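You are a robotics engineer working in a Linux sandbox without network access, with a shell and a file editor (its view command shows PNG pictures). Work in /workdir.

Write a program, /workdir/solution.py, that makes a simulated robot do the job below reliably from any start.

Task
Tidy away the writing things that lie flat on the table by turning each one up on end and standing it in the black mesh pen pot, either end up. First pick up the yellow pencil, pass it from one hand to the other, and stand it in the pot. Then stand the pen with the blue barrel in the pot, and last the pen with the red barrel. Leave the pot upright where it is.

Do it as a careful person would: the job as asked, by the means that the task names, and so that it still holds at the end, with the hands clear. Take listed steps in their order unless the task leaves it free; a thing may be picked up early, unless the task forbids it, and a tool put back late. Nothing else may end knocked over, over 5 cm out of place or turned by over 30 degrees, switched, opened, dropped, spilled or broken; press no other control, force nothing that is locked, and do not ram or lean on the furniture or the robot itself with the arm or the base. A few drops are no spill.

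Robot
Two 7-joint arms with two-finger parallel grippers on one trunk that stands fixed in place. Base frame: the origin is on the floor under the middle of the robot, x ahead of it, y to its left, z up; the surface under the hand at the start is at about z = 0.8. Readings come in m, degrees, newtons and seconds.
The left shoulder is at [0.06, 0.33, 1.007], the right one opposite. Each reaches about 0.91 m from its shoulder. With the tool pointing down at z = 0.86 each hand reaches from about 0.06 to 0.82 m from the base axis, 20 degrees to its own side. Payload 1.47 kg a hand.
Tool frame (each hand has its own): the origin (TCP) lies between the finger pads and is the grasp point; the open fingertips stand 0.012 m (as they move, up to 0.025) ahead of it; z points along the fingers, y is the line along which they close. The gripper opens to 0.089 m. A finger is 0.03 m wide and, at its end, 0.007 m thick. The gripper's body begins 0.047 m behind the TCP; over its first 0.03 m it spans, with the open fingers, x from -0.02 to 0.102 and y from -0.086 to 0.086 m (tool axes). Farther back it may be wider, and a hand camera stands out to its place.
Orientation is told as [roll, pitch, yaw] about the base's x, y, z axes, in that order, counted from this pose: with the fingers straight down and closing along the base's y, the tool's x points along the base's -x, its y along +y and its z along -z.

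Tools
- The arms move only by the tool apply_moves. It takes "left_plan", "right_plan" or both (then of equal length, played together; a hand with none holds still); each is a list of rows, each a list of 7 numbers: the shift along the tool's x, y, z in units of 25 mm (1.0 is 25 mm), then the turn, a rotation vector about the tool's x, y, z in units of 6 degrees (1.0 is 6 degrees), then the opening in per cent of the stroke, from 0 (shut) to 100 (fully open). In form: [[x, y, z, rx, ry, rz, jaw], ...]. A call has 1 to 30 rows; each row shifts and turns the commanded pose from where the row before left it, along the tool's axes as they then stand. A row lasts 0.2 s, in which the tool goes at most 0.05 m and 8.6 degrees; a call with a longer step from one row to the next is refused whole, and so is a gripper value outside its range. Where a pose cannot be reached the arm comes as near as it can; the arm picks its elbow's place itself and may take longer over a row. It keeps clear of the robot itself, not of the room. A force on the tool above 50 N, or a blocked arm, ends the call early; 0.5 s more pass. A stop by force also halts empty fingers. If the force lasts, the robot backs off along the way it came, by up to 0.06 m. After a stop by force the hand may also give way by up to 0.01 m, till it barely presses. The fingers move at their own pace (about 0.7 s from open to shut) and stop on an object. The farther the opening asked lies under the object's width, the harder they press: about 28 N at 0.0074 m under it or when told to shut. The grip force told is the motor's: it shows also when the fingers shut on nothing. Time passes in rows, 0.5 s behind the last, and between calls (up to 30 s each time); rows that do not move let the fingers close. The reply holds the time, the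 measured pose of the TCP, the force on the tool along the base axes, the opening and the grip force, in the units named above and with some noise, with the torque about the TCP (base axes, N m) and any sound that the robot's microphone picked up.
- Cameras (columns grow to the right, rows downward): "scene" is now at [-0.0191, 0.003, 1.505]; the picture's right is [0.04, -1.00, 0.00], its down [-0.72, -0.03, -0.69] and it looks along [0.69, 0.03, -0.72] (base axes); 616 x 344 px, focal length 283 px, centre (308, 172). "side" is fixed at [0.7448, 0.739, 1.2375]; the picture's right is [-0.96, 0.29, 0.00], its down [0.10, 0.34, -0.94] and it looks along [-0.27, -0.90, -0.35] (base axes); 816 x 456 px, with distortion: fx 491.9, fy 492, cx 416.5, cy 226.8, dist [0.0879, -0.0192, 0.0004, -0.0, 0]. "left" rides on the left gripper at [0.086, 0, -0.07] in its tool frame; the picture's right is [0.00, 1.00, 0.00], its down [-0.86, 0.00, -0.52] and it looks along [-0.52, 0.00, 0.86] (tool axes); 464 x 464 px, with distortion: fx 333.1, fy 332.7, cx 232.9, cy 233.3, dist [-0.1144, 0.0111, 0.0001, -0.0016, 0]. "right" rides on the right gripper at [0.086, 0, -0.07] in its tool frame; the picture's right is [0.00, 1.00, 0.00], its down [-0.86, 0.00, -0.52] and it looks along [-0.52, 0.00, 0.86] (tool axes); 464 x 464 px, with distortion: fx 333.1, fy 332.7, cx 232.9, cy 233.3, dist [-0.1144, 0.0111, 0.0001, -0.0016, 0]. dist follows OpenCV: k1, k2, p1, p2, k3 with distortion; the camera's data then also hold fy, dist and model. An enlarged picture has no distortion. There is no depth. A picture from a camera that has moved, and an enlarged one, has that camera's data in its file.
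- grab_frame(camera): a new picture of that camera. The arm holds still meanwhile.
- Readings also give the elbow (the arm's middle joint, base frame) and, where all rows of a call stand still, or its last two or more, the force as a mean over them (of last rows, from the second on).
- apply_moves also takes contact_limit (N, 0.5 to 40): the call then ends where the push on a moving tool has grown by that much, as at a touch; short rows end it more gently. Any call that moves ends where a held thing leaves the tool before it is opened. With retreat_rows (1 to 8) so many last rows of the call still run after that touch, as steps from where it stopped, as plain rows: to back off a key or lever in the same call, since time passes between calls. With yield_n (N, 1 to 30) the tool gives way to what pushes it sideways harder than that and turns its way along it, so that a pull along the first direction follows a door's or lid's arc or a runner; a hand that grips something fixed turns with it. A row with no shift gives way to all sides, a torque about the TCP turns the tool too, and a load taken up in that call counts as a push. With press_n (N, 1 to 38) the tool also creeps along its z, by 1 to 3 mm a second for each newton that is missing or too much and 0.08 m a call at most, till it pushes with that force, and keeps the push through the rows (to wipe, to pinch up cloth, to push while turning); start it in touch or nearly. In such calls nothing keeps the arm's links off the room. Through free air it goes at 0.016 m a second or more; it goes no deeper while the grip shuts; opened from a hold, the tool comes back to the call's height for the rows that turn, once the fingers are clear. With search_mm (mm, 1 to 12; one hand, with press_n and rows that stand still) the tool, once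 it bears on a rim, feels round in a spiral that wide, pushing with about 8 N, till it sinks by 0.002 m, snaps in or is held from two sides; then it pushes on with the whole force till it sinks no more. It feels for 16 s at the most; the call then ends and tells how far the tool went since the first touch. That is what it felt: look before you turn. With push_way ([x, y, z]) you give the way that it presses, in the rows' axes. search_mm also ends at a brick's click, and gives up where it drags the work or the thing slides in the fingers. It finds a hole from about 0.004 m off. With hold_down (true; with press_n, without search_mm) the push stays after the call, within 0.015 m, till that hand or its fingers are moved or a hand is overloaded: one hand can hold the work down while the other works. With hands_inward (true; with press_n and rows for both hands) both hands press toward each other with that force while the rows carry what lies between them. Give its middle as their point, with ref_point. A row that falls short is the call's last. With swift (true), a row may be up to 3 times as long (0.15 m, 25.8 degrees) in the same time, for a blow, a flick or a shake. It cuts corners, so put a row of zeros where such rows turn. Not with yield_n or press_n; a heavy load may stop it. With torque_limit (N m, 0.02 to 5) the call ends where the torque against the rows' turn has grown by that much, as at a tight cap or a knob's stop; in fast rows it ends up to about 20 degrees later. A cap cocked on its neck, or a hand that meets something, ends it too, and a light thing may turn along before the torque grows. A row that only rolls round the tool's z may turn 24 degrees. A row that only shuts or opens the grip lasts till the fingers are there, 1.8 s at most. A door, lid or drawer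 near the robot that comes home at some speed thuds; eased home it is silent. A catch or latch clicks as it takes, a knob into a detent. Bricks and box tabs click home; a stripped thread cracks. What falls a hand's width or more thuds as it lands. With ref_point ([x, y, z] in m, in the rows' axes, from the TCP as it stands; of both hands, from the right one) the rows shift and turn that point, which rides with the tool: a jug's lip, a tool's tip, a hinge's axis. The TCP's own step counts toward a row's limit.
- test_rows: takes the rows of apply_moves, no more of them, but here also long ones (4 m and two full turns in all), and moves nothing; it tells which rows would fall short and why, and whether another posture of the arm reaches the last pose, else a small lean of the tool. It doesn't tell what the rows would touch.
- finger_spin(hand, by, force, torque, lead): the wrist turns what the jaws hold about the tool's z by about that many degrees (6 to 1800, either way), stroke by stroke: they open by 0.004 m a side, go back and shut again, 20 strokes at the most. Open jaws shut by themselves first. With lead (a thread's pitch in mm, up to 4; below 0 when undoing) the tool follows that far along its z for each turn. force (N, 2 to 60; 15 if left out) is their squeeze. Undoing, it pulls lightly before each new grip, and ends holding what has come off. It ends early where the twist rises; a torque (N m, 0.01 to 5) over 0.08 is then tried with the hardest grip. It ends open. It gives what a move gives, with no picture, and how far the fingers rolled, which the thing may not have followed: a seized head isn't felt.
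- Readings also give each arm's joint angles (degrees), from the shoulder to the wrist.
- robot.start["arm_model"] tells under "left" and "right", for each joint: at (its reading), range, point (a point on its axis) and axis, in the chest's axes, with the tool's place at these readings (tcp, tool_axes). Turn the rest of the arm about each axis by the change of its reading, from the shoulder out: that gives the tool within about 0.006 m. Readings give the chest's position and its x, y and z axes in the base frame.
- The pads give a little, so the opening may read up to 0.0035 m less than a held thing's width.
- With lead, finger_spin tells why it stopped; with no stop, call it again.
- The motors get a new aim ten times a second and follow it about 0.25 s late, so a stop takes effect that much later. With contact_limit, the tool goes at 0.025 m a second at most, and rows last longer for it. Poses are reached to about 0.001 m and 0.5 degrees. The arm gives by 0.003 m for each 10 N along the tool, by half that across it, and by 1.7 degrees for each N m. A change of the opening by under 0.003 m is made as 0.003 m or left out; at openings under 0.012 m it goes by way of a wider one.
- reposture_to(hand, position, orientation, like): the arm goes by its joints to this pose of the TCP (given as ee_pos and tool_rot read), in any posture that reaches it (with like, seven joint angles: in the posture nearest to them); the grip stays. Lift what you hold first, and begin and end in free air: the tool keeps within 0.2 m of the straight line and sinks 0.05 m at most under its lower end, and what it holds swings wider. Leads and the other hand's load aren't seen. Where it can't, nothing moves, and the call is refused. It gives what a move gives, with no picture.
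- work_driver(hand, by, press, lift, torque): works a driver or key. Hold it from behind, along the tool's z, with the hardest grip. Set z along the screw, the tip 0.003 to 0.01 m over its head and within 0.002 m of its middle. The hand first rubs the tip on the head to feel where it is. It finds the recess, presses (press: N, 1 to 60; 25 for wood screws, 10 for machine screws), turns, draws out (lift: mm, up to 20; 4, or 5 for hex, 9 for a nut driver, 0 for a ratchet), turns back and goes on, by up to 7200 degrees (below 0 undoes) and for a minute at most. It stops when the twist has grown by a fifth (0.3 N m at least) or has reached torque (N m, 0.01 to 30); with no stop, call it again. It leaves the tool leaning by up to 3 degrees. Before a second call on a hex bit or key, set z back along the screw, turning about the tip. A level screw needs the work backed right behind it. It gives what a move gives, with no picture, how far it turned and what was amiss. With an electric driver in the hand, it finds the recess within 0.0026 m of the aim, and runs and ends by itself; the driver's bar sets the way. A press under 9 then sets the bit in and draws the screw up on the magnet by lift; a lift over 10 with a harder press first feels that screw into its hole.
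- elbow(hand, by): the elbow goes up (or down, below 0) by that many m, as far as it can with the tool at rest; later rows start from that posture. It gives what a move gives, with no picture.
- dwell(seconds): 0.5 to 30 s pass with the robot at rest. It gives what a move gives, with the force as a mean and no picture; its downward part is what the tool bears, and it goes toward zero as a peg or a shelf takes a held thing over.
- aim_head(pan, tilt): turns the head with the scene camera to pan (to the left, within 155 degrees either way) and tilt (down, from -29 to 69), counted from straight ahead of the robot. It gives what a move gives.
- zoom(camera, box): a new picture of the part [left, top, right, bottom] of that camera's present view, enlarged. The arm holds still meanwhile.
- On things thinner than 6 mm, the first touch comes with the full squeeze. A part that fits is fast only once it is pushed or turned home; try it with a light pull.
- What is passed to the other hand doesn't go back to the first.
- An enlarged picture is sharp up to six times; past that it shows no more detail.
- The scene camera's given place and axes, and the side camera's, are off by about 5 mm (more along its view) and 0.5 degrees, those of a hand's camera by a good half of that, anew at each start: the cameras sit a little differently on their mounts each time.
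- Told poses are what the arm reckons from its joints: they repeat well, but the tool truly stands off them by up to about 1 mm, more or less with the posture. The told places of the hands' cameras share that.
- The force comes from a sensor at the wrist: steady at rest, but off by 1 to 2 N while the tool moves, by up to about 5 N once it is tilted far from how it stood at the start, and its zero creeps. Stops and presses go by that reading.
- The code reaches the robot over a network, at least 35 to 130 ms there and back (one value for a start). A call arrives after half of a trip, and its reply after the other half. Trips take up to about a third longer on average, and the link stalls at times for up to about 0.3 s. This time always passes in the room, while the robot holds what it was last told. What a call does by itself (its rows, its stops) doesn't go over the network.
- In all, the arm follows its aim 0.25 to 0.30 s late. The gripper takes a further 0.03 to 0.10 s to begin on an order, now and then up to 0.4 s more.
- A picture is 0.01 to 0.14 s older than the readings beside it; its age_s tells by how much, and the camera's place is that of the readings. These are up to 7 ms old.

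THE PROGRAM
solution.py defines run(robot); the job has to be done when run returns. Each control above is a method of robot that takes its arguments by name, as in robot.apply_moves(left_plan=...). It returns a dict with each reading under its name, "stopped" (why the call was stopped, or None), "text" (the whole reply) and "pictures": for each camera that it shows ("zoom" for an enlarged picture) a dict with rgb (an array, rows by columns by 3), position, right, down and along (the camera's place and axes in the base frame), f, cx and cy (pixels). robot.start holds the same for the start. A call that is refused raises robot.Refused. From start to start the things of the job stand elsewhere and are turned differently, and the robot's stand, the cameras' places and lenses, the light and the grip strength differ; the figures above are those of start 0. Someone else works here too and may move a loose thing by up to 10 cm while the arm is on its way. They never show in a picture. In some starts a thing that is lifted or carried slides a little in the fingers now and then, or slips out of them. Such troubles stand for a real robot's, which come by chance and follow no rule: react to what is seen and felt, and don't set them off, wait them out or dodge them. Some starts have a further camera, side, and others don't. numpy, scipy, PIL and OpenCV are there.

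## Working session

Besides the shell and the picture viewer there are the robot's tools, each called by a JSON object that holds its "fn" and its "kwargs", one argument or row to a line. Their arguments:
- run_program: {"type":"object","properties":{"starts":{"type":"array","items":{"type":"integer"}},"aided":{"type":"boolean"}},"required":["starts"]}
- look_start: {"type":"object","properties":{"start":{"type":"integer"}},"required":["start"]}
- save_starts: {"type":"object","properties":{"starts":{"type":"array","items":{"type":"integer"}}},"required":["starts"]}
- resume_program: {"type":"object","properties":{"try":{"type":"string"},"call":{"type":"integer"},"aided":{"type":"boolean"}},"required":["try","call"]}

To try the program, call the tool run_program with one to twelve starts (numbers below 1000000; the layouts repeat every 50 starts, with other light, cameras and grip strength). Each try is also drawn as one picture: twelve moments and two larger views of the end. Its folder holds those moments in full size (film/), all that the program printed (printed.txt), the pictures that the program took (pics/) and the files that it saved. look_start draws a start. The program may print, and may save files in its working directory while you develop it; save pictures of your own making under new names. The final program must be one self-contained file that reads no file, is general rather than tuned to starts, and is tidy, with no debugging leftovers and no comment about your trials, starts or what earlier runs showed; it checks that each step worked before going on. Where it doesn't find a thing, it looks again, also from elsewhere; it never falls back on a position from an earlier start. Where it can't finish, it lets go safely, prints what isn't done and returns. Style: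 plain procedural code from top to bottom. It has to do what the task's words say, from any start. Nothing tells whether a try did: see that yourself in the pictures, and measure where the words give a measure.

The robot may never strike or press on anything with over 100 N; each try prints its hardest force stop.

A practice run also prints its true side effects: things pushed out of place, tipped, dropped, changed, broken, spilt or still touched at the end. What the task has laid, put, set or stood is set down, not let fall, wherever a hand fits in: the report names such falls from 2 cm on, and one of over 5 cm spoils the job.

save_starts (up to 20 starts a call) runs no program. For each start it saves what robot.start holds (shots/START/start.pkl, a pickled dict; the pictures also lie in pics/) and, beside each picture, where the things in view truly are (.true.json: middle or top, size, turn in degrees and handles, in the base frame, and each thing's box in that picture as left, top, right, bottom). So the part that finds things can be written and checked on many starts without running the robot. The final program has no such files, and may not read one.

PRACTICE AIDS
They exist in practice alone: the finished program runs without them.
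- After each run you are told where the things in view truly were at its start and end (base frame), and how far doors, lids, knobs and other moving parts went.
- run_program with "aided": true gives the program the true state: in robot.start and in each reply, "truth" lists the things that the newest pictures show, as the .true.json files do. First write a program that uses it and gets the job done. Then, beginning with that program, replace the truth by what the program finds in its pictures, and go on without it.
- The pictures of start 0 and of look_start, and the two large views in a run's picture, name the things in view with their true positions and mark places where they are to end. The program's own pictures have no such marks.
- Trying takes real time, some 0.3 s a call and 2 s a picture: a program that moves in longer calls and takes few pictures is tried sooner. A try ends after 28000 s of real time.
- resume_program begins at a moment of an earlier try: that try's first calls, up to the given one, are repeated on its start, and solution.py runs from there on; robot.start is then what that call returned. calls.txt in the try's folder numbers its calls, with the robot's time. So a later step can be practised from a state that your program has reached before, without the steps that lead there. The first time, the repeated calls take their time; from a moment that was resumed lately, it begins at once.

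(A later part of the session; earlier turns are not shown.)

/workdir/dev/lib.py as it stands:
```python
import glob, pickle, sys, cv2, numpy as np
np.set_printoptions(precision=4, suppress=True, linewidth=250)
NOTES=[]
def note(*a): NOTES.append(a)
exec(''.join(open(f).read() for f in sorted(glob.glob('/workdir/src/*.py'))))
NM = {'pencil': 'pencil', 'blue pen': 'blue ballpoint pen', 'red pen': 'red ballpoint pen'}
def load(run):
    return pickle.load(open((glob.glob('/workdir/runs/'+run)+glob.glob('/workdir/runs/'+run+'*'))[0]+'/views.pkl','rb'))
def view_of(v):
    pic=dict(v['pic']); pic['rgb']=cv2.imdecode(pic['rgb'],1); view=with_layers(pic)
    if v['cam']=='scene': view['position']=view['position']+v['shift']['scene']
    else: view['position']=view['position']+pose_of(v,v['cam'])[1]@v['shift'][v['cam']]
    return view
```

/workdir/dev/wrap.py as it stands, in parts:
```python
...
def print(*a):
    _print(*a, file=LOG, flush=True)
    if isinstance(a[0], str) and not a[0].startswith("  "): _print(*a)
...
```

{"fn": "run_program", "kwargs": {
  "starts": [172,173,174,175,176,177,178,179,181,182,183,184],
  "aided": true
}}

```text
start 172: the program ran to its end; ended at 448 s after 228 calls; force stops 0; side effects: none; picture: runs/025_start172/film.png
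truly, at the start (base frame, m): pencil middle [0.777, 0.255, 0.804], turned 81.0 degrees; pen pot middle [0.703, -0.024, 0.849], turned 1.0 degrees; blue ballpoint pen middle [0.718, -0.14, 0.805], turned 160.0 degrees; red ballpoint pen middle [0.552, -0.065, 0.805], turned -139.0 degrees; lab request pad middle [0.511, 0.615, 0.805], turned -84.0 degrees; screen cloth middle [0.442, 0.79, 0.801], its own corners [[0.362, 0.865, 0.801], [0.369, 0.72, 0.801], [0.514, 0.72, 0.801], [0.507, 0.864, 0.801]], 100% lying open
truly, at the end (base frame, m): pencil middle [0.734, -0.024, 0.888], turned -4.0 degrees; pen pot middle [0.703, -0.024, 0.849], turned 1.0 degrees; blue ballpoint pen middle [0.718, -0.049, 0.878], turned -62.0 degrees; red ballpoint pen middle [0.677, -0.008, 0.878], turned 135.0 degrees; visit form middle [0.495, -0.442, 0.8], its own corners [[0.359, -0.329, 0.8], [0.352, -0.545, 0.801], [0.631, -0.555, 0.8], [0.638, -0.339, 0.8]], 100% lying open; lab request pad middle [0.511, 0.615, 0.805], turned -84.0 degrees; charging dock middle [0.745, -0.65, 0.823], turned -90.0 degrees; rubber stamp middle [0.716, 0.685, 0.839], turned -82.0 degrees
truly, parts that move: teal clipboard latch turns from 0 (shut) to 30 (open) degrees: -0 at the start, -0 to -0 on the way, -0 at the end; teal clipboard lid turns from 0 (shut) to 110 (open) degrees: 91.1 at the start, 91.1 to 91.1 on the way, 91.1 at the end; teal clipboard clip turns from 0 (shut) to 50 (open) degrees: -0 at the start, -0 to -0 on the way, -0 at the end; blue pen button slides from 0 (shut) to 5 (open) mm: -0 at the start, -0 to -0 on the way, -0 at the end; black pen button slides from 0 (shut) to 5 (open) mm: -0 at the start, -0 to -0 on the way, -0 at the end; teal clipboard pen flap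 turns from 0 (shut) to 91 (open) degrees: -0 at the start, -0 to -0 on the way, -0 at the end; red pen button slides from 0 (shut) to 5 (open) mm: -0 at the start, -0 to -0 on the way, -0 at the end; left top drawer slides from 0 (shut) to 420 (open) mm: 0 at the start, 0 to 0 on the way, 0 at the end
The pencil slipped out of the left hand.
The pencil slipped out of the right hand.
All three stand in the pot.

start 173: the program ran to its end; ended at 241 s after 123 calls; force stops 0; side effects: none; picture: runs/025_start173/film.png
truly, at the start (base frame, m): pencil middle [0.672, 0.297, 0.804], turned 118.0 degrees; pen pot middle [0.703, -0.092, 0.849], turned 20.0 degrees; blue ballpoint pen middle [0.649, -0.227, 0.805], turned -69.0 degrees; red ballpoint pen middle [0.49, -0.176, 0.805], turned -91.0 degrees; red pen button middle [0.49, -0.106, 0.805], slid to -0.0 (shut 0.0, open 0.005)
truly, at the end (base frame, m): pencil middle [0.718, -0.096, 0.875], turned 172.0 degrees; pen pot middle [0.703, -0.092, 0.849], turned 20.0 degrees; blue ballpoint pen middle [0.719, -0.116, 0.878], turned -54.0 degrees; red ballpoint pen middle [0.703, -0.062, 0.878], turned 96.0 degrees; visit form middle [0.495, -0.492, 0.8], its own corners [[0.359, -0.379, 0.8], [0.352, -0.595, 0.801], [0.631, -0.605, 0.8], [0.638, -0.389, 0.8]], 100% lying open; lab request pad middle [0.585, 0.565, 0.805], turned -84.0 degrees; teal clipboard latch middle [0.826, -0.098, 1.063], turned to -0.0 degrees (shut 0.0, open 30.0); rubber stamp middle [0.79, 0.635, 0.839], turned -82.0 degrees
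truly, parts that move: red pen button slides from 0 (shut) to 5 (open) mm: -0 at the start, -0 to -0 on the way, -0 at the end; teal clipboard latch turns from 0 (shut) to 30 (open) degrees: -0 at the start, -0 to -0 on the way, -0 at the end; teal clipboard lid turns from 0 (shut) to 110 (open) degrees: 91.1 at the start, 91.1 to 91.1 on the way, 91.1 at the end; teal clipboard clip turns from 0 (shut) to 50 (open) degrees: -0 at the start, -0 to -0 on the way, -0 at the end; blue pen button slides from 0 (shut) to 5 (open) mm: -0 at the start, -0 to -0 on the way, -0 at the end; teal clipboard pen flap turns from 0 (shut) to 91 (open) degrees: -0 at the start, -0 to -0 on the way, -0 at the end; left top drawer slides from 0 (shut) to 420 (open) mm: 0 at the start, 0 to 0 on the way, 0 at the end; ink pad lid turns from 0 (shut) to 115 (open) degrees: -0 at the start, -0 to -0 on the way, -0 at the end
All three stand in the pot.

start 174: the program ran to its end; ended at 244 s after 124 calls; force stops 0; side effects: none; picture: runs/025_start174/film.png
truly, at the start (base frame, m): pencil middle [0.616, 0.337, 0.804], turned -105.0 degrees; pen pot middle [0.488, 0.03, 0.849], turned -6.0 degrees; blue ballpoint pen middle [0.557, -0.145, 0.805], turned -8.0 degrees; red ballpoint pen middle [0.346, -0.131, 0.805], turned 56.0 degrees; red pen button middle [0.308, -0.189, 0.805], slid to -0.0 (shut 0.0, open 0.005); blue pen button middle [0.488, -0.137, 0.805], slid to -0.0 (shut 0.0, open 0.005); lab request pad middle [0.457, 0.615, 0.805], turned -84.0 degrees; screen cloth middle [0.392, 0.79, 0.801], its own corners [[0.312, 0.865, 0.801], [0.319, 0.72, 0.801], [0.464, 0.72, 0.801], [0.457, 0.864, 0.801]], 100% lying open; teal clipboard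 latch middle [0.776, -0.048, 1.063], turned to -0.0 degrees (shut 0.0, open 30.0); ink pad lid middle [0.57, 0.805, 0.814], turned to -0.0 degrees (shut 0.0, open 115.0); ink pad middle [0.572, 0.805, 0.805], turned -90.0 degrees; teal clipboard lid middle [0.765, -0.025, 0.941], turned to 91.1 degrees (shut 0.0, open 110.0); rubber stamp middle [0.662, 0.685, 0.839], turned -82.0 degrees
truly, at the end (base frame, m): pencil middle [0.518, 0.029, 0.888], turned -1.0 degrees; pen pot middle [0.488, 0.03, 0.849], turned -6.0 degrees; blue ballpoint pen middle [0.494, 0.058, 0.869], turned -91.0 degrees; red ballpoint pen middle [0.508, 0.038, 0.875], turned 16.0 degrees; visit form middle [0.445, -0.442, 0.8], its own corners [[0.309, -0.329, 0.8], [0.302, -0.545, 0.801], [0.581, -0.555, 0.8], [0.588, -0.339, 0.8]], 100% lying open; lab request pad middle [0.457, 0.615, 0.805], turned -84.0 degrees; rubber stamp middle [0.662, 0.685, 0.839], turned -82.0 degrees; charging dock middle [0.695, -0.65, 0.823], turned -90.0 degrees; blue pen button middle [0.493, 0.064, 0.938], slid to -0.0 (shut 0.0, open 0.005)
truly, parts that move: red pen button slides from 0 (shut) to 5 (open) mm: -0 at the start, -0 to -0 on the way, -0 at the end; blue pen button slides from 0 (shut) to 5 (open) mm: -0 at the start, -0 to -0 on the way, -0 at the end; teal clipboard latch turns from 0 (shut) to 30 (open) degrees: -0 at the start, -0 to -0 on the way, -0 at the end; ink pad lid turns from 0 (shut) to 115 (open) degrees: -0 at the start, -0 to -0 on the way, -0 at the end; teal clipboard lid turns from 0 (shut) to 110 (open) degrees: 91.1 at the start, 91.1 to 91.1 on the way, 91.1 at the end; teal clipboard clip turns from 0 (shut) to 50 (open) degrees: -0 at the start, -0 to -0 on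 the way, -0 at the end; left top drawer slides from 0 (shut) to 420 (open) mm: 0 at the start, 0 to 0 on the way, 0 at the end; black pen button slides from 0 (shut) to 5 (open) mm: -0 at the start, -0 to -0 on the way, -0 at the end
All three stand in the pot.

start 175: the program ran to its end; ended at 259 s after 125 calls; force stops 0; side effects: none; picture: runs/025_start175/film.png
truly, at the start (base frame, m): pencil middle [0.604, 0.09, 0.804], turned -85.0 degrees; pen pot middle [0.723, 0.045, 0.849], turned -169.0 degrees; blue ballpoint pen middle [0.723, -0.11, 0.805], turned 77.0 degrees; red ballpoint pen middle [0.53, -0.1, 0.805], turned 53.0 degrees; red pen button middle [0.489, -0.156, 0.805], slid to -0.0 (shut 0.0, open 0.005)
truly, at the end (base frame, m): pencil middle [0.753, 0.051, 0.888], turned 17.0 degrees; pen pot middle [0.723, 0.045, 0.849], turned -169.0 degrees; blue ballpoint pen middle [0.725, 0.042, 0.858], turned 172.0 degrees; red ballpoint pen middle [0.738, 0.07, 0.878], turned 57.0 degrees; visit form middle [0.495, -0.442, 0.8], its own corners [[0.359, -0.329, 0.8], [0.352, -0.545, 0.801], [0.631, -0.555, 0.8], [0.638, -0.339, 0.8]], 100% lying open; lab request pad middle [0.518, 0.615, 0.805], turned -84.0 degrees; rubber stamp middle [0.723, 0.685, 0.839], turned -82.0 degrees; charging dock middle [0.745, -0.65, 0.823], turned -90.0 degrees
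truly, parts that move: red pen button slides from 0 (shut) to 5 (open) mm: -0 at the start, -0 to -0 on the way, -0 at the end; teal clipboard latch turns from 0 (shut) to 30 (open) degrees: -0 at the start, -0 to -0 on the way, -0 at the end; teal clipboard lid turns from 0 (shut) to 110 (open) degrees: 91.1 at the start, 91.1 to 91.1 on the way, 91.1 at the end; teal clipboard clip turns from 0 (shut) to 50 (open) degrees: -0 at the start, -0 to -0 on the way, -0 at the end; blue pen button slides from 0 (shut) to 5 (open) mm: -0 at the start, -0 to -0 on the way, -0 at the end; black pen button slides from 0 (shut) to 5 (open) mm: -0 at the start, -0 to -0 on the way, -0 at the end; teal clipboard pen flap turns from 0 (shut) to 91 (open) degrees: -0 at the start, -0 to -0 on the way, -0 at the end
All three stand in the pot.

start 176: the program ran to its end; ended at 284 s after 138 calls; force stops 0; side effects: none; picture: runs/025_start176/film.png
truly, at the start (base frame, m): pencil middle [0.709, 0.199, 0.804], turned 82.0 degrees; pen pot middle [0.707, -0.018, 0.849], turned -9.0 degrees; blue ballpoint pen middle [0.632, -0.097, 0.805], turned -171.0 degrees; red ballpoint pen middle [0.473, -0.089, 0.805], turned 4.0 degrees; red pen button middle [0.403, -0.094, 0.805], slid to -0.0 (shut 0.0, open 0.005)
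truly, at the end (base frame, m): pencil middle [0.722, -0.021, 0.874], turned 170.0 degrees; pen pot middle [0.707, -0.018, 0.849], turned -9.0 degrees; blue ballpoint pen middle [0.732, -0.002, 0.878], turned 40.0 degrees; red ballpoint pen middle [0.708, -0.047, 0.869], turned 90.0 degrees; visit form middle [0.495, -0.492, 0.8], its own corners [[0.359, -0.379, 0.8], [0.352, -0.595, 0.801], [0.631, -0.605, 0.8], [0.638, -0.389, 0.8]], 100% lying open; rubber stamp middle [0.68, 0.607, 0.839], turned -82.0 degrees; lab request pad middle [0.475, 0.537, 0.805], turned -84.0 degrees; teal clipboard latch middle [0.826, -0.098, 1.063], turned to -0.0 degrees (shut 0.0, open 30.0); surface cleaner bottle middle [0.775, 0.737, 0.912], turned -82.0 degrees
truly, parts that move: red pen button slides from 0 (shut) to 5 (open) mm: -0 at the start, -0 to -0 on the way, -0 at the end; ink pad lid turns from 0 (shut) to 115 (open) degrees: -0 at the start, -0 to -0 on the way, -0 at the end; teal clipboard latch turns from 0 (shut) to 30 (open) degrees: -0 at the start, -0 to -0 on the way, -0 at the end; teal clipboard clip turns from 0 (shut) to 50 (open) degrees: -0 at the start, -0 to -0 on the way, -0 at the end; teal clipboard lid turns from 0 (shut) to 110 (open) degrees: 91.1 at the start, 91.1 to 91.1 on the way, 91.1 at the end; blue pen button slides from 0 (shut) to 5 (open) mm: -0 at the start, -0 to -0 on the way, -0 at the end; teal clipboard pen flap turns from 0 (shut) to 91 (open) degrees: -0 at the start, -0 to -0 on the way, -0 at the end; left top drawer slides from 0 (shut) to 420 (open) mm: 0 at the start, 0 to 0 on the way, 0 at the end
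All three stand in the pot.

start 177: the program ran to its end; ended at 388 s after 192 calls; force stops 0; side effects: none; picture: runs/025_start177/film.png
truly, at the start (base frame, m): pencil middle [0.554, 0.13, 0.804], turned -96.0 degrees; pen pot middle [0.725, 0.107, 0.849], turned 111.0 degrees; blue ballpoint pen middle [0.777, -0.109, 0.805], turned 78.0 degrees; red ballpoint pen middle [0.563, -0.049, 0.805], turned -133.0 degrees; red pen button middle [0.609, 0.003, 0.805], slid to -0.0 (shut 0.0, open 0.005)
truly, at the end (base frame, m): pencil middle [0.723, 0.125, 0.876], turned 124.0 degrees; pen pot middle [0.725, 0.107, 0.849], turned 111.0 degrees; blue ballpoint pen middle [0.728, 0.101, 0.858], turned -180.0 degrees; red ballpoint pen middle [0.751, 0.121, 0.878], turned 37.0 degrees; visit form middle [0.495, -0.442, 0.8], its own corners [[0.359, -0.329, 0.8], [0.352, -0.545, 0.801], [0.631, -0.555, 0.8], [0.638, -0.339, 0.8]], 100% lying open; lab request pad middle [0.529, 0.615, 0.805], turned -84.0 degrees; rubber stamp middle [0.734, 0.685, 0.839], turned -82.0 degrees; charging dock middle [0.745, -0.65, 0.823], turned -90.0 degrees
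truly, parts that move: red pen button slides from 0 (shut) to 5 (open) mm: -0 at the start, -0 to -0 on the way, -0 at the end; teal clipboard clip turns from 0 (shut) to 50 (open) degrees: -0 at the start, -0 to -0 on the way, -0 at the end; teal clipboard latch turns from 0 (shut) to 30 (open) degrees: -0 at the start, -0 to -0 on the way, -0 at the end; teal clipboard lid turns from 0 (shut) to 110 (open) degrees: 91.1 at the start, 91.1 to 91.1 on the way, 91.1 at the end; teal clipboard pen flap turns from 0 (shut) to 91 (open) degrees: -0 at the start, -0 to -0 on the way, -0 at the end; blue pen button slides from 0 (shut) to 5 (open) mm: -0 at the start, -0 to -0 on the way, -0 at the end; black pen button slides from 0 (shut) to 5 (open) mm: -0 at the start, -0 to -0 on the way, -0 at the end
The pencil slipped out of the right hand.
The pencil slipped out of the right hand.
All three stand in the pot.

start 178: the program ran to its end; ended at 274 s after 128 calls; force stops 0; side effects: none; picture: runs/025_start178/film.png
truly, at the start (base frame, m): pencil middle [0.453, 0.037, 0.804], turned 177.0 degrees; pen pot middle [0.619, 0.021, 0.849], turned 41.0 degrees; blue ballpoint pen middle [0.617, -0.127, 0.805], turned -87.0 degrees; red ballpoint pen middle [0.493, -0.11, 0.805], turned -160.0 degrees; red pen button middle [0.558, -0.086, 0.805], slid to -0.0 (shut 0.0, open 0.005); teal clipboard latch middle [0.776, -0.048, 1.063], turned to -0.0 degrees (shut 0.0, open 30.0); teal clipboard clip middle [0.76, 0.097, 0.941], turned to -0.0 degrees (shut 0.0, open 50.0)
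truly, at the end (base frame, m): pencil middle [0.634, 0.02, 0.875], turned -177.0 degrees; pen pot middle [0.619, 0.021, 0.849], turned 41.0 degrees; blue ballpoint pen middle [0.636, -0.002, 0.878], turned -50.0 degrees; red ballpoint pen middle [0.634, 0.046, 0.878], turned 67.0 degrees; visit form middle [0.445, -0.442, 0.8], its own corners [[0.309, -0.329, 0.8], [0.302, -0.545, 0.801], [0.581, -0.555, 0.8], [0.588, -0.339, 0.8]], 100% lying open; lab request pad middle [0.569, 0.615, 0.805], turned -84.0 degrees; charging dock middle [0.695, -0.65, 0.823], turned -90.0 degrees; teal clipboard clip middle [0.76, 0.097, 0.941], turned to -0.0 degrees (shut 0.0, open 50.0)
truly, parts that move: red pen button slides from 0 (shut) to 5 (open) mm: -0 at the start, -0 to -0 on the way, -0 at the end; teal clipboard latch turns from 0 (shut) to 30 (open) degrees: -0 at the start, -0 to -0 on the way, -0 at the end; teal clipboard clip turns from 0 (shut) to 50 (open) degrees: -0 at the start, -0 to -0 on the way, -0 at the end; teal clipboard lid turns from 0 (shut) to 110 (open) degrees: 91.1 at the start, 91.1 to 91.1 on the way, 91.1 at the end; blue pen button slides from 0 (shut) to 5 (open) mm: -0 at the start, -0 to -0 on the way, -0 at the end; teal clipboard pen flap turns from 0 (shut) to 91 (open) degrees: -0 at the start, -0 to -0 on the way, -0 at the end; black pen button slides from 0 (shut) to 5 (open) mm: -0 at the start, -0 to -0 on the way, -0 at the end
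All three stand in the pot.

start 179: the program ran to its end; ended at 339 s after 163 calls; force stops 0; side effects: none; picture: runs/025_start179/film.png
truly, at the start (base frame, m): pencil middle [0.521, 0.292, 0.804], turned -17.0 degrees; pen pot middle [0.666, 0.103, 0.849], turned 85.0 degrees; blue ballpoint pen middle [0.699, -0.068, 0.805], turned -61.0 degrees; red ballpoint pen middle [0.518, -0.11, 0.805], turned 175.0 degrees; red pen button middle [0.588, -0.114, 0.805], slid to -0.0 (shut 0.0, open 0.005); teal clipboard latch middle [0.776, -0.048, 1.063], turned to -0.0 degrees (shut 0.0, open 30.0)
truly, at the end (base frame, m): pencil middle [0.696, 0.1, 0.888], turned -11.0 degrees; pen pot middle [0.666, 0.103, 0.849], turned 85.0 degrees; blue ballpoint pen middle [0.65, 0.104, 0.87], turned 141.0 degrees; red ballpoint pen middle [0.678, 0.108, 0.87], turned 9.0 degrees; visit form middle [0.445, -0.442, 0.8], its own corners [[0.309, -0.329, 0.8], [0.302, -0.545, 0.801], [0.581, -0.555, 0.8], [0.588, -0.339, 0.8]], 100% lying open; lab request pad middle [0.547, 0.615, 0.805], turned -84.0 degrees; charging dock middle [0.695, -0.65, 0.823], turned -90.0 degrees; rubber stamp middle [0.752, 0.685, 0.839], turned -82.0 degrees; teal clipboard clip middle [0.76, 0.097, 0.941], turned to -0.0 degrees (shut 0.0, open 50.0)
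truly, parts that move: red pen button slides from 0 (shut) to 5 (open) mm: -0 at the start, -0 to -0 on the way, -0 at the end; teal clipboard latch turns from 0 (shut) to 30 (open) degrees: -0 at the start, -0 to -0 on the way, -0 at the end; teal clipboard clip turns from 0 (shut) to 50 (open) degrees: -0 at the start, -0 to -0 on the way, -0 at the end; teal clipboard lid turns from 0 (shut) to 110 (open) degrees: 91.1 at the start, 91.1 to 91.1 on the way, 91.1 at the end; blue pen button slides from 0 (shut) to 5 (open) mm: -0 at the start, -0 to -0 on the way, -0 at the end; black pen button slides from 0 (shut) to 5 (open) mm: -0 at the start, -0 to -0 on the way, -0 at the end; teal clipboard pen flap turns from 0 (shut) to 91 (open) degrees: -0 at the start, -0 to -0 on the way, -0 at the end; left top drawer slides from 0 (shut) to 420 (open) mm: 0 at the start, 0 to 0 on the way, 0 at the end
All three stand in the pot.

start 181: the program ran to its end; ended at 292 s after 142 calls; force stops 0; side effects: none; picture: runs/025_start181/film.png
truly, at the start (base frame, m): pencil middle [0.766, 0.247, 0.804], turned -26.0 degrees; pen pot middle [0.727, 0.104, 0.849], turned -49.0 degrees; blue ballpoint pen middle [0.734, -0.045, 0.805], turned 164.0 degrees; red ballpoint pen middle [0.588, 0.031, 0.805], turned 154.0 degrees
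truly, at the end (base frame, m): pencil middle [0.754, 0.091, 0.887], turned -28.0 degrees; pen pot middle [0.727, 0.104, 0.849], turned -49.0 degrees; blue ballpoint pen middle [0.748, 0.103, 0.874], turned -16.0 degrees; red ballpoint pen middle [0.712, 0.08, 0.878], turned -126.0 degrees; visit form middle [0.495, -0.392, 0.8], its own corners [[0.359, -0.279, 0.8], [0.352, -0.495, 0.801], [0.631, -0.505, 0.8], [0.638, -0.289, 0.8]], 100% lying open; lab request pad middle [0.597, 0.665, 0.805], turned -84.0 degrees; charging dock middle [0.745, -0.6, 0.823], turned -90.0 degrees; teal clipboard clip middle [0.81, 0.147, 0.941], turned to -0.0 degrees (shut 0.0, open 50.0); lined note sheet middle [0.49, -0.652, 0.8], its own corners [[0.345, -0.552, 0.801], [0.356, -0.767, 0.8], [0.635, -0.753, 0.8], [0.624, -0.537, 0.8]], 100% lying open
truly, parts that move: teal clipboard clip turns from 0 (shut) to 50 (open) degrees: -0 at the start, -0 to -0 on the way, -0 at the end; teal clipboard lid turns from 0 (shut) to 110 (open) degrees: 91.1 at the start, 91.1 to 91.1 on the way, 91.1 at the end; teal clipboard latch turns from 0 (shut) to 30 (open) degrees: -0 at the start, -0 to -0 on the way, -0 at the end; red pen button slides from 0 (shut) to 5 (open) mm: -0 at the start, -0 to -0 on the way, -0 at the end; blue pen button slides from 0 (shut) to 5 (open) mm: -0 at the start, -0 to -0 on the way, -0 at the end; teal clipboard pen flap turns from 0 (shut) to 91 (open) degrees: -0 at the start, -0 to -0 on the way, -0 at the end; black pen button slides from 0 (shut) to 5 (open) mm: -0 at the start, -0 to -0 on the way, -0 at the end
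All three stand in the pot.

start 182: the program ran to its end; ended at 273 s after 133 calls; force stops 0; side effects: none; picture: runs/025_start182/film.png
truly, at the start (base frame, m): pencil middle [0.539, 0.403, 0.804], turned 139.0 degrees; pen pot middle [0.713, 0.197, 0.849], turned 56.0 degrees; blue ballpoint pen middle [0.708, -0.085, 0.805], turned -140.0 degrees; red ballpoint pen middle [0.561, -0.069, 0.805], turned -33.0 degrees; red pen button middle [0.502, -0.032, 0.805], slid to -0.0 (shut 0.0, open 0.005)
truly, at the end (base frame, m): pencil middle [0.708, 0.166, 0.889], turned -107.0 degrees; pen pot middle [0.713, 0.197, 0.849], turned 56.0 degrees; blue ballpoint pen middle [0.735, 0.193, 0.875], turned -11.0 degrees; red ballpoint pen middle [0.685, 0.193, 0.869], turned 7.0 degrees; red pen button middle [0.68, 0.193, 0.938], slid to -0.0 (shut 0.0, open 0.005); visit form middle [0.495, -0.392, 0.8], its own corners [[0.359, -0.279, 0.8], [0.352, -0.495, 0.801], [0.631, -0.505, 0.8], [0.638, -0.289, 0.8]], 100% lying open; lab request pad middle [0.597, 0.665, 0.805], turned -84.0 degrees; teal clipboard clip middle [0.81, 0.147, 0.941], turned to -0.0 degrees (shut 0.0, open 50.0); charging dock middle [0.745, -0.6, 0.823], turned -90.0 degrees; lined note sheet middle [0.49, -0.652, 0.8], its own corners [[0.345, -0.552, 0.801], [0.356, -0.767, 0.8], [0.635, -0.753, 0.8], [0.624, -0.537, 0.8]], 100% lying open
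truly, parts that move: red pen button slides from 0 (shut) to 5 (open) mm: -0 at the start, -0 to -0 on the way, -0 at the end; teal clipboard clip turns from 0 (shut) to 50 (open) degrees: -0 at the start, -0 to -0 on the way, -0 at the end; teal clipboard latch turns from 0 (shut) to 30 (open) degrees: -0 at the start, -0 to -0 on the way, -0 at the end; teal clipboard lid turns from 0 (shut) to 110 (open) degrees: 91.1 at the start, 91.1 to 91.1 on the way, 91.1 at the end; blue pen button slides from 0 (shut) to 5 (open) mm: -0 at the start, -0 to -0 on the way, -0 at the end; black pen button slides from 0 (shut) to 5 (open) mm: -0 at the start, -0 to -0 on the way, -0 at the end; left top drawer slides from 0 (shut) to 420 (open) mm: 0 at the start, 0 to 0 on the way, 0 at the end; teal clipboard pen flap turns from 0 (shut) to 91 (open) degrees: -0 at the start, -0 to -0 on the way, -0 at the end
All three stand in the pot.

start 183: the program ran to its end; ended at 321 s after 160 calls; force stops 0; side effects: none; picture: runs/025_start183/film.png
truly, at the start (base frame, m): pencil middle [0.78, 0.178, 0.804], turned 74.0 degrees; pen pot middle [0.713, 0.009, 0.849], turned -46.0 degrees; blue ballpoint pen middle [0.625, -0.179, 0.805], turned 92.0 degrees; red ballpoint pen middle [0.512, -0.146, 0.805], turned -72.0 degrees; red pen button middle [0.49, -0.081, 0.805], slid to -0.0 (shut 0.0, open 0.005)
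truly, at the end (base frame, m): pencil middle [0.734, 0.013, 0.879], turned 15.0 degrees; pen pot middle [0.713, 0.009, 0.849], turned -46.0 degrees; blue ballpoint pen middle [0.715, 0.0, 0.858], turned 180.0 degrees; red ballpoint pen middle [0.693, 0.026, 0.868], turned -17.0 degrees; visit form middle [0.495, -0.492, 0.8], its own corners [[0.359, -0.379, 0.8], [0.352, -0.595, 0.801], [0.631, -0.605, 0.8], [0.638, -0.389, 0.8]], 100% lying open; lab request pad middle [0.523, 0.565, 0.805], turned -84.0 degrees; rubber stamp middle [0.728, 0.635, 0.839], turned -82.0 degrees; teal clipboard latch middle [0.826, -0.098, 1.063], turned to -0.0 degrees (shut 0.0, open 30.0)
truly, parts that move: red pen button slides from 0 (shut) to 5 (open) mm: -0 at the start, -0 to -0 on the way, -0 at the end; surface cleaner bottle trigger turns from 0 (shut) to 20 (open) degrees: -0 at the start, -0 to -0 on the way, -0 at the end; teal clipboard latch turns from 0 (shut) to 30 (open) degrees: -0 at the start, -0 to -0 on the way, -0 at the end; blue pen button slides from 0 (shut) to 5 (open) mm: -0 at the start, -0 to -0 on the way, -0 at the end; teal clipboard lid turns from 0 (shut) to 110 (open) degrees: 91.1 at the start, 91.1 to 91.1 on the way, 91.1 at the end; teal clipboard clip turns from 0 (shut) to 50 (open) degrees: -0 at the start, -0 to -0 on the way, -0 at the end; teal clipboard pen flap turns from 0 (shut) to 91 (open) degrees: -0 at the start, -0 to -0 on the way, -0 at the end
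The pencil slipped out of the right hand.
All three stand in the pot.

start 184: the program ran to its end; ended at 272 s after 131 calls; force stops 0; side effects: none; picture: runs/025_start184/film.png
truly, at the start (base frame, m): pencil middle [0.468, 0.27, 0.804], turned 168.0 degrees; pen pot middle [0.599, -0.002, 0.849], turned 148.0 degrees; blue ballpoint pen middle [0.543, -0.207, 0.805], turned -30.0 degrees; red ballpoint pen middle [0.418, -0.088, 0.805], turned -115.0 degrees; red pen button middle [0.446, -0.025, 0.805], slid to -0.0 (shut 0.0, open 0.005); blue pen button middle [0.482, -0.173, 0.805], slid to -0.0 (shut 0.0, open 0.005); teal clipboard clip middle [0.76, 0.047, 0.941], turned to -0.0 degrees (shut 0.0, open 50.0); teal clipboard latch middle [0.776, -0.098, 1.063], turned to -0.0 degrees (shut 0.0, open 30.0)
truly, at the end (base frame, m): pencil middle [0.614, -0.004, 0.875], turned -180.0 degrees; pen pot middle [0.599, -0.002, 0.849], turned 148.0 degrees; blue ballpoint pen middle [0.613, -0.027, 0.869], turned 117.0 degrees; red ballpoint pen middle [0.614, 0.019, 0.868], turned -112.0 degrees; visit form middle [0.445, -0.492, 0.8], its own corners [[0.309, -0.379, 0.8], [0.302, -0.595, 0.801], [0.581, -0.605, 0.8], [0.588, -0.389, 0.8]], 100% lying open; lab request pad middle [0.457, 0.565, 0.805], turned -84.0 degrees; rubber stamp middle [0.662, 0.635, 0.839], turned -82.0 degrees; teal clipboard latch middle [0.776, -0.098, 1.063], turned to -0.0 degrees (shut 0.0, open 30.0); surface cleaner bottle trigger middle [0.753, 0.796, 0.98], turned to -0.0 degrees (shut 0.0, open 20.0)
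truly, parts that move: red pen button slides from 0 (shut) to 5 (open) mm: -0 at the start, -0 to -0 on the way, -0 at the end; blue pen button slides from 0 (shut) to 5 (open) mm: -0 at the start, -0 to -0 on the way, -0 at the end; teal clipboard clip turns from 0 (shut) to 50 (open) degrees: -0 at the start, -0 to -0 on the way, -0 at the end; teal clipboard latch turns from 0 (shut) to 30 (open) degrees: -0 at the start, -0 to -0 on the way, -0 at the end; teal clipboard lid turns from 0 (shut) to 110 (open) degrees: 91.1 at the start, 91.1 to 91.1 on the way, 91.1 at the end; left top drawer slides from 0 (shut) to 420 (open) mm: 0 at the start, 0 to 0 on the way, 0 at the end; teal clipboard pen flap turns from 0 (shut) to 91 (open) degrees: -0 at the start, -0 to -0 on the way, -0 at the end; surface cleaner bottle trigger turns from 0 (shut) to 20 (open) degrees: -0 at the start, -0 to -0 on the way, -0 at the end
All three stand in the pot.
```

```bash
cd /workdir && python3 dev/brief.py 025; cp -r src src_v25; awk 'length > 120 {print FILENAME": "FNR": "length}' src/*.py; cat dev/t_held2.py | head -40; cat dev/replay.py; ls dev; python3 -m pyflakes --version 2>&1 | head -1
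```

```text
025_start172 P:rakeL7 P:rakeL6 MOVED:pencil[0. P:gripL1 P:gripL0 pass1 STOP49:pass_over:the held thing |slipP left hand. P:gripL0 P:gripL0 SLID(-18.25,0) LAY P:gripL0 P:gripL0 pass1 SLID(-1,-18) HOLDERR18 SLID(0,22) st3 STOP96:bring_over_pot:the held thing |slipP right hand. P:shiftR8 P:shiftR7 LAY P:gripR1 P:gripR0 st1 st0 rel7 B:shiftR8 B:shiftR7 LAY B:gripR1 B:gripR0 st5 st4 rel17 R:gripL1 R:gripL0 st6 st5 rel20 |OK
025_start173 P:gripL1 P:gripL0 pass1 st1 st0 rel8 B:gripR1 B:gripR0 st6 st5 rel17 R:gripR1 R:gripR0 R:gripR0 st6 st5 rel22 |OK
025_start174 P:gripL1 P:gripL0 pass1 st1 SLID(0.75,4) st0 rel5 B:gripL2 B:gripL2 st5 st4 rel7 R:gripL3 R:gripL2 st6 st5 rel21 |OK
025_start175 P:gripL1 P:gripL0 pass1 st2 st1 rel8 B:gripR1 B:gripR0 st4 st3 rel6 R:gripL2 R:gripL1 st7 st6 rel16 |OK
025_start176 P:gripL1 P:gripL0 MOVED:pencil[0. P:gripL1 P:gripL1 pass1 st1 st0 rel9 B:gripL2 B:gripL1 st6 st5 rel15 R:gripL1 R:gripL0 st6 st5 rel12 |OK
025_start177 P:gripL1 P:gripL0 MOVED:pencil[0. P:gripL1 P:gripL1 pass1 st2 STOP61:bring_over_pot:the held thing |slipP right hand. P:gripR2 P:gripR1 st1 STOP80:bring_over_pot:the held thing |slipP right hand. P:gripR0 P:gripR0 st2 st1 rel6 B:rakeR10 B:rakeR9 MOVED:bluebal B:gripR2 B:gripR2 B:gripR1 st5 st4 rel8 R:gripL1 R:gripL0 st7 st6 rel21 |OK
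025_start178 P:gripR1 P:gripR0 pass1 st1 st0 rel7 B:gripR2 B:gripR1 st5 st4 rel17 R:gripL1 R:gripL0 st6 st5 rel20 |OK
025_start179 P:gripL6 P:gripL6 MOVED:pencil[0. P:gripL5 P:gripL4 pass2 st1 st0 rel7 B:shiftR8 B:shiftR7 LAY B:gripR2 B:gripR1 st6 st5 rel20 R:gripL2 R:gripL1 st6 st5 rel22 |OK
025_start181 P:gripL2 P:gripL1 MOVED:pencil[0. MOVED:pencil[0. P:gripL2 P:gripL2 pass3 st2 st1 rel10 B:gripR2 B:gripR1 st5 st4 rel16 R:gripR2 R:gripR1 st6 st5 rel23 |OK
025_start182 P:gripL2 P:gripL1 pass1 st3 st2 rel9 B:gripR3 B:gripR3 st6 st6 rel15 R:gripR1 R:gripR0 st6 st5 rel13 |OK
025_start183 P:rakeL6 P:rakeL6 MOVED:pencil[0. MOVED:pencil[0. P:gripL1 P:gripL0 pass1 SLID(0,-28) HOLDERR22 SLID(0,29) st3 STOP62:bring_over_pot:the held thing |slipP right hand. P:gripR1 P:gripR0 st1 st0 rel7 B:gripR1 B:gripR0 st6 st5 rel6 R:gripR1 R:gripR0 st7 st5 rel12 |OK
025_start184 P:gripR7 P:gripR6 pass2 SLID(-19,-1) HOLDERR13 st1 st1 st0 rel9 B:gripR2 B:gripR1 st5 st4 rel7 R:gripL1 R:gripL0 st6 st5 rel6 |OK
src/10_see.py: 86: 123
src/10_see.py: 132: 131
src/10_see.py: 190: 198
src/20_plan.py: 250: 123
src/20_plan.py: 279: 122
src/20_plan.py: 289: 123
src/20_plan.py: 300: 205
src/20_plan.py: 314: 121
src/20_plan.py: 322: 122
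src/30_act.py: 296: 124
src/30_act.py: 357: 134
import sys; sys.path.insert(0,'dev')
from lib import *
from multiprocessing import Pool
# every own-camera hold picture: end errors
def one(d):
  run=d[5:]; V=load(run); out=[]
  for i,v in enumerate(V):
    h=v['cam']
    if h=='scene': continue
    tcp,tool=pose_of(v,h)
    if h in v['held'] and v['who'][-2] in ('bring_over_pot','pass_over'): held=v.get('as gripped') or v['held'][h]
    elif v['who'][-2]=='pick_up' and v['now'][h+'_gripper_width']<0.014 and v['now'][h+'_gripper_width']>0.004:
        name=min(v['lying'],key=lambda n:np.linalg.norm(v['lying'][n][0]-tcp)+(n!='pencil')*1+(n=='red pen')*1); held=in_tool(name,*v['lying'][name],tcp,tool)
    else: continue
    name=held[0]; r=find_held(view_of(v),held,tcp,tool); n=NOTES[-1]
    tm=(v['truth'][NM[name]]['centre']-tcp)@tool
    out.append((run,i,name,v['who'][-2],round(float(n[3]),2),(n[5]*1000).round(1),float(n[7]),round(float(n[9])*1000,1),round(float(n[13])*1000,1),None if r is None else round(float(np.linalg.norm(r[1]-tm))*1000,1)))
  return out
if __name__=='__main__':
  R=sum(Pool(2).map(one,[d for p in sys.argv[1:] for d in sorted(glob.glob('runs/'+p+'*'))]),[])
  for name in STICKS:
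    Q=[r for r in R if r[2]==name]; e=[r[-1] for r in Q if r[-1] is not None]
    print(name,len(Q),'none',len(Q)-len(e),'err',np.percentile(e,[50,90,99]),'misfit',np.percentile([r[-2] for r in Q],[50,90,99]),'full',np.percentile([r[4] for r in Q],[0,5,50]))
  seen={}
  for r in R:
    if r[-1] is None or r[-2]>4 or r[-1]>7:
        seen[r[0]]=seen.get(r[0],0)+1
        if seen[r[0]]<3: print(*r)
import sys,re; sys.path.insert(0,'dev')
from lib import *
import lib
def job_at(run,i):
    v=load(run)[i]; L=open(glob.glob('runs/'+run)[0]+'/log.txt').read().splitlines()
    num=lambda l:[float(x) for x in re.findall(r'-?\d+\.?\d*',l)]
    box=np.reshape(num([l for l in L if '# lid' in l][0]),(2,3))+v['shift']['scene']
    st=pickle.load(open('shots/1/start.pkl','rb'))
    return {"now":v['now'],"arms":st["arm_model"],"pot":v['pot'],"boxes":DESK_ENDS+[box],"margin":BOX_MARGIN,"lying":v['lying'],"standing":v['standing'],"held":v['held'],"blocked":[],"missed":{"left":[],"right":[]},"opening":{}}
brief.py
build.sh
ed.py
f.sh
g.png
grip.py
held.txt
held_sum.py
layer.py
leans.py
lib.py
ly1.txt
ly2.txt
m1.png
m2.png
m3.png
mont.py
o_held.py
replay.py
summ.py
t_arms.py
t_fing.py
t_held.py
t_held2.py
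t_layer.py
t_lying.py
t_mc.py
t_plan.py
t_pot.py
t_prof.py
t_see.py
t_stand.py
views.py
wrap.py
python3.13: No module named pyflakes
```

```bash
cd /workdir && grep -n -A22 "# pass" runs/025_start183/log.txt | cut -c1-220 | head -40; echo; grep -n -B6 -A14 "slide -0.018" runs/025_start172/log.txt | cut -c1-220 | head -30; cat dev/views.py | head -20
```

```text
96:  # pass 0.9916 (0.48 0.15 0.88 -70 45 0.0389) 
97-  # travel left [0.4622 0.201 0.9051] [20.14 -11.72 -12.96 146.7 49.38 38.37 -101] (0.8993 (1.02 1 0.0709 0)) 
98-48 109.9 l 30 pass_over>travel>route [0.4913, 0.1913, 1.0193] w 0.0068 F [0.5, 0.7, -0.1] q [46, -16, -36, 128, 21, 56, -47] inhand [31 1 52]  
99-49 112.5 l 10 pass_over>travel>route [0.4615, 0.2012, 0.9044] w 0.0068 F [1.1, 0.9, -0.2] q [59, -19, -50, 149, 33, 30, -89] inhand [30 0 53]  
100-  # arrive 0.001 0.2879 0 
101-50 114.1 r 3 travel>route>set_fingers [0.5873, -0.4428, 1.1653] w 0.032 F [-0.4, 0.1, -1.4] q [2, 24, -47, 68, 58, 111, 73]   
102-  # travel right [0.514 0.0515 0.9377] [29.86 22.27 -4.803 101.6 54.13 63.68 -112.7] (1.465 (0.8 1 0.0334 0)) 
103-51 120.7 r 29 pass_over>travel>route [0.5143, 0.0519, 0.9382] w 0.032 F [0.5, 0.6, -0.3] q [36, 23, -12, 101, 57, 65, -114]   
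104-  # arrive 0.0006 0.1288 0 
105-52 zoom left view 18 put_away>pass_over
106-53 zoom scene view 19 put_away>pass_over
107-  # held pencil full 1 ends [0 -0.0275] swing 0 slide -0.0275 skew 0.015 misfit 0.0016 cost -0.0104 
108-  # hold left tilt 35.0 mid [7.4 0.3 35.8] elev -0.1 TRUE mid [29.6 0.5 53] tilt 41 z [0.873, 0.884]
109-54 122.0 r 3 pass_over [0.5001, 0.091, 0.9232] w 0.032 F [0.7, 0.4, -0.6] q [38, 25, -10, 101, 58, 61, -112]   
110-55 124.4 r 9 pass_over [0.4902, 0.1178, 0.8949] w 0.032 F [0.8, 0.5, -0.5] q [40, 28, -8, 100, 60, 57, -113]   
111-56 126.0 r 3 pass_over>set_fingers [0.4909, 0.1179, 0.8954] w 0.0068 F [1.4, 0.3, -0.6] q [40, 28, -8, 100, 60, 57, -113]   
112-57 127.6 l 3 pass_over>set_fingers [0.4613, 0.2012, 0.9047] w 0.032 F [1.1, 0.8, 0.1] q [59, -19, -50, 149, 33, 30, -89]   
113-58 128.7 l 3 pass_over>shift [0.4495, 0.2337, 0.9538] w 0.032 F [0.8, 0.5, 0.0] q [46, -28, -43, 148, 20, 40, -80]   
114-  # travel left [0.5899 0.4433 1.165] [-26.07 18.29 -5.508 69.73 42.44 101.8 79.56] (0.7468 (0.8 1 0.0528 0)) 
115-59 135.0 l 27 park>travel>route [0.5896, 0.4432, 1.164] w 0.032 F [1.3, 0.7, 0.3] q [0, 23, -44, 68, 55, 110, 74]   
116-  # arrive 0.0007 0.2439 0 
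117-60 136.8 l 3 travel>route>set_fingers [0.5896, 0.4432, 1.164] w 0.0887 F [1.4, 0.8, 0.1] q [0, 23, -44, 68, 55, 110, 74]   
118-61 zoom right view 20 stand_in_pot>bring_over_pot

166-83 156.9 r 3 travel>route>set_fingers [0.5904, -0.444, 1.1629] w 0.0325 F [-0.2, -0.8, -0.1] q [0, 24, -45, 68, 56, 110, 74]   
167-  # travel right [0.4781 0.0452 0.9373] [41.43 8.121 -9.459 122.6 66.23 41.55 -105.8] (1.462 (0.8 1 0.0331 0)) 
168-84 163.4 r 28 pass_over>travel>route [0.4785, 0.0451, 0.9367] w 0.0325 F [0.0, -0.9, -0.1] q [41, 8, -9, 123, 66, 41, -106]   
169-  # arrive 0.0007 0.1676 0 
170-85 zoom left view 26 put_away>pass_over
171-86 zoom scene view 27 put_away>pass_over
172:  # held pencil full 1 ends [0.0005 -0.0195] swing -1 slide -0.0185 skew 0.015 misfit 0.0016 cost -0.0096 
173-  # hold left tilt 36.0 mid [14.4 0.5 41.4] elev -1.2 TRUE mid [31.9 0.9 53] tilt 161 z [0.873, 0.884]
174-87 164.7 r 3 pass_over [0.4794, 0.0773, 0.9209] w 0.0325 F [0.0, -1.1, 0.2] q [45, 13, -10, 119, 71, 40, -108]   
175-88 167.3 r 10 pass_over [0.4815, 0.1074, 0.8935] w 0.0325 F [-0.2, -0.6, 0.1] q [46, 19, -8, 115, 75, 38, -110]   
176-89 168.6 r 3 pass_over>set_fingers [0.4815, 0.1074, 0.8935] w 0.0067 F [-0.3, -0.8, 0.3] q [46, 19, -8, 115, 75, 38, -110]   
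177-90 170.0 l 3 pass_over>set_fingers [0.4817, 0.204, 0.9044] w 0.0319 F [-0.8, 0.0, 0.1] q [6, -1, -4, 133, 44, 55, -116]   
178-91 171.2 l 3 pass_over>shift [0.4814, 0.2386, 0.9538] w 0.0319 F [-0.3, 0.1, 0.0] q [3, -5, -6, 130, 39, 64, -114]   
179-  # travel left [0.5869 0.4426 1.166] [-26.92 18.92 -4.955 68.76 42.94 103.5 78.49] (0.7104 (1.02 1 0.066 0)) 
180-92 178.0 l 30 park>travel>route [0.5798, 0.4279, 1.1558] w 0.0319 F [-1.0, 0.4, 0.2] q [-14, 16, -20, 74, 46, 103, 63]   
181-93 179.2 l 3 park>travel>route [0.5872, 0.4425, 1.1652] w 0.0319 F [-0.9, 0.2, -0.1] q [-15, 20, -21, 68, 48, 106, 76]   
182-  # arrive 0.001 0.3891 0 
183-94 180.8 l 3 travel>route>set_fingers [0.5871, 0.4424, 1.1653] w 0.0887 F [-0.6, 0.1, -0.1] q [-16, 20, -21, 68, 48, 106, 76]   
184-95 zoom right view 28 stand_in_pot>bring_over_pot
185-  # held pencil full 1 ends [0.0215 0.023] swing 0 slide 0.0215 skew 0.005 misfit 0.0006 cost 0.006 
186-  # hold right tilt 45.0 mid [16.6 -0.2 39.6] elev -1.2 TRUE mid [17.6 -0.1 39.3] tilt 160 z [0.874, 0.884]
import pickle,sys,cv2,numpy as np,glob
ims=[]
for a in sys.argv[1:]:
    run,*ids=a.split(':'); d=glob.glob('runs/'+run+'*')[0] if not glob.glob('runs/'+run) else 'runs/'+run
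    V=pickle.load(open(d+'/views.pkl','rb'))
    for i in map(int,ids):
        im=cv2.imdecode(V[i]['pic']['rgb'],1); k=344/im.shape[0]; im=cv2.resize(im,None,fx=k,fy=k,interpolation=cv2.INTER_AREA)
        cv2.putText(im,f"{run[-7:]} {i} {V[i]['cam']}",(5,20),0,0.6,(255,255,0),2); ims.append(im)
rows=[[]]
for im in ims:
    if sum(i.shape[1] for i in rows[-1])+im.shape[1]>1400: rows.append([])
    rows[-1].append(im)
rows=[np.hstack(r) for r in rows]; W=max(r.shape[1] for r in rows)
cv2.imwrite('dev/g.png',np.vstack([np.pad(r,((0,0),(0,W-r.shape[1]),(0,0))) for r in rows])[...,::-1])
```

```bash
cd /workdir && python3 dev/views.py 025_start183:17:18:19 025_start172:25:26:27; grep -h "# held" runs/02[0-5]_*/log.txt | awk '{print}' | grep pencil | python3 -c "
import sys,re
for l in sys.stdin:
    m=re.search(r'ends \[(\S+) (\S+)\] swing (\S+) slide (\S+)',l)
    a=[float(x) for x in m.groups()]
    if abs(a[3])>0.005: print(l.strip())
"
```

```text
# held pencil full 1 ends [0.0095 0.0085] swing -0.25 slide 0.009 skew 0.005 misfit 0.0004 cost -0.0199
# held pencil full 0.9581 ends [-0.0105 -0.012] swing -0.75 slide -0.0105 skew 0.005 misfit 0.0002 cost 0.0031
# held pencil full 0.8873 ends [-0.01 -0.0115] swing -0.5 slide -0.0105 skew 0.005 misfit 0.0003 cost -0.0409
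# held pencil full 1 ends [0.0285 0.012] swing -11.75 slide 0.0115 skew 0.005 misfit 0.0001 cost 0.0077
# held pencil full 0.9325 ends [0.0055 0.004] swing 0 slide 0.0055 skew -0.005 misfit 0.0006 cost -0.0412
# held pencil full 1 ends [0.0005 -0.0195] swing -1 slide -0.0185 skew 0.015 misfit 0.0016 cost -0.0096
# held pencil full 1 ends [0.0215 0.023] swing 0 slide 0.0215 skew 0.005 misfit 0.0006 cost 0.006
# held pencil full 1 ends [0 -0.0275] swing 0 slide -0.0275 skew 0.015 misfit 0.0016 cost -0.0104
# held pencil full 1 ends [0.029 0.03] swing 0 slide 0.029 skew 0 misfit 0.0004 cost 0.0077
```

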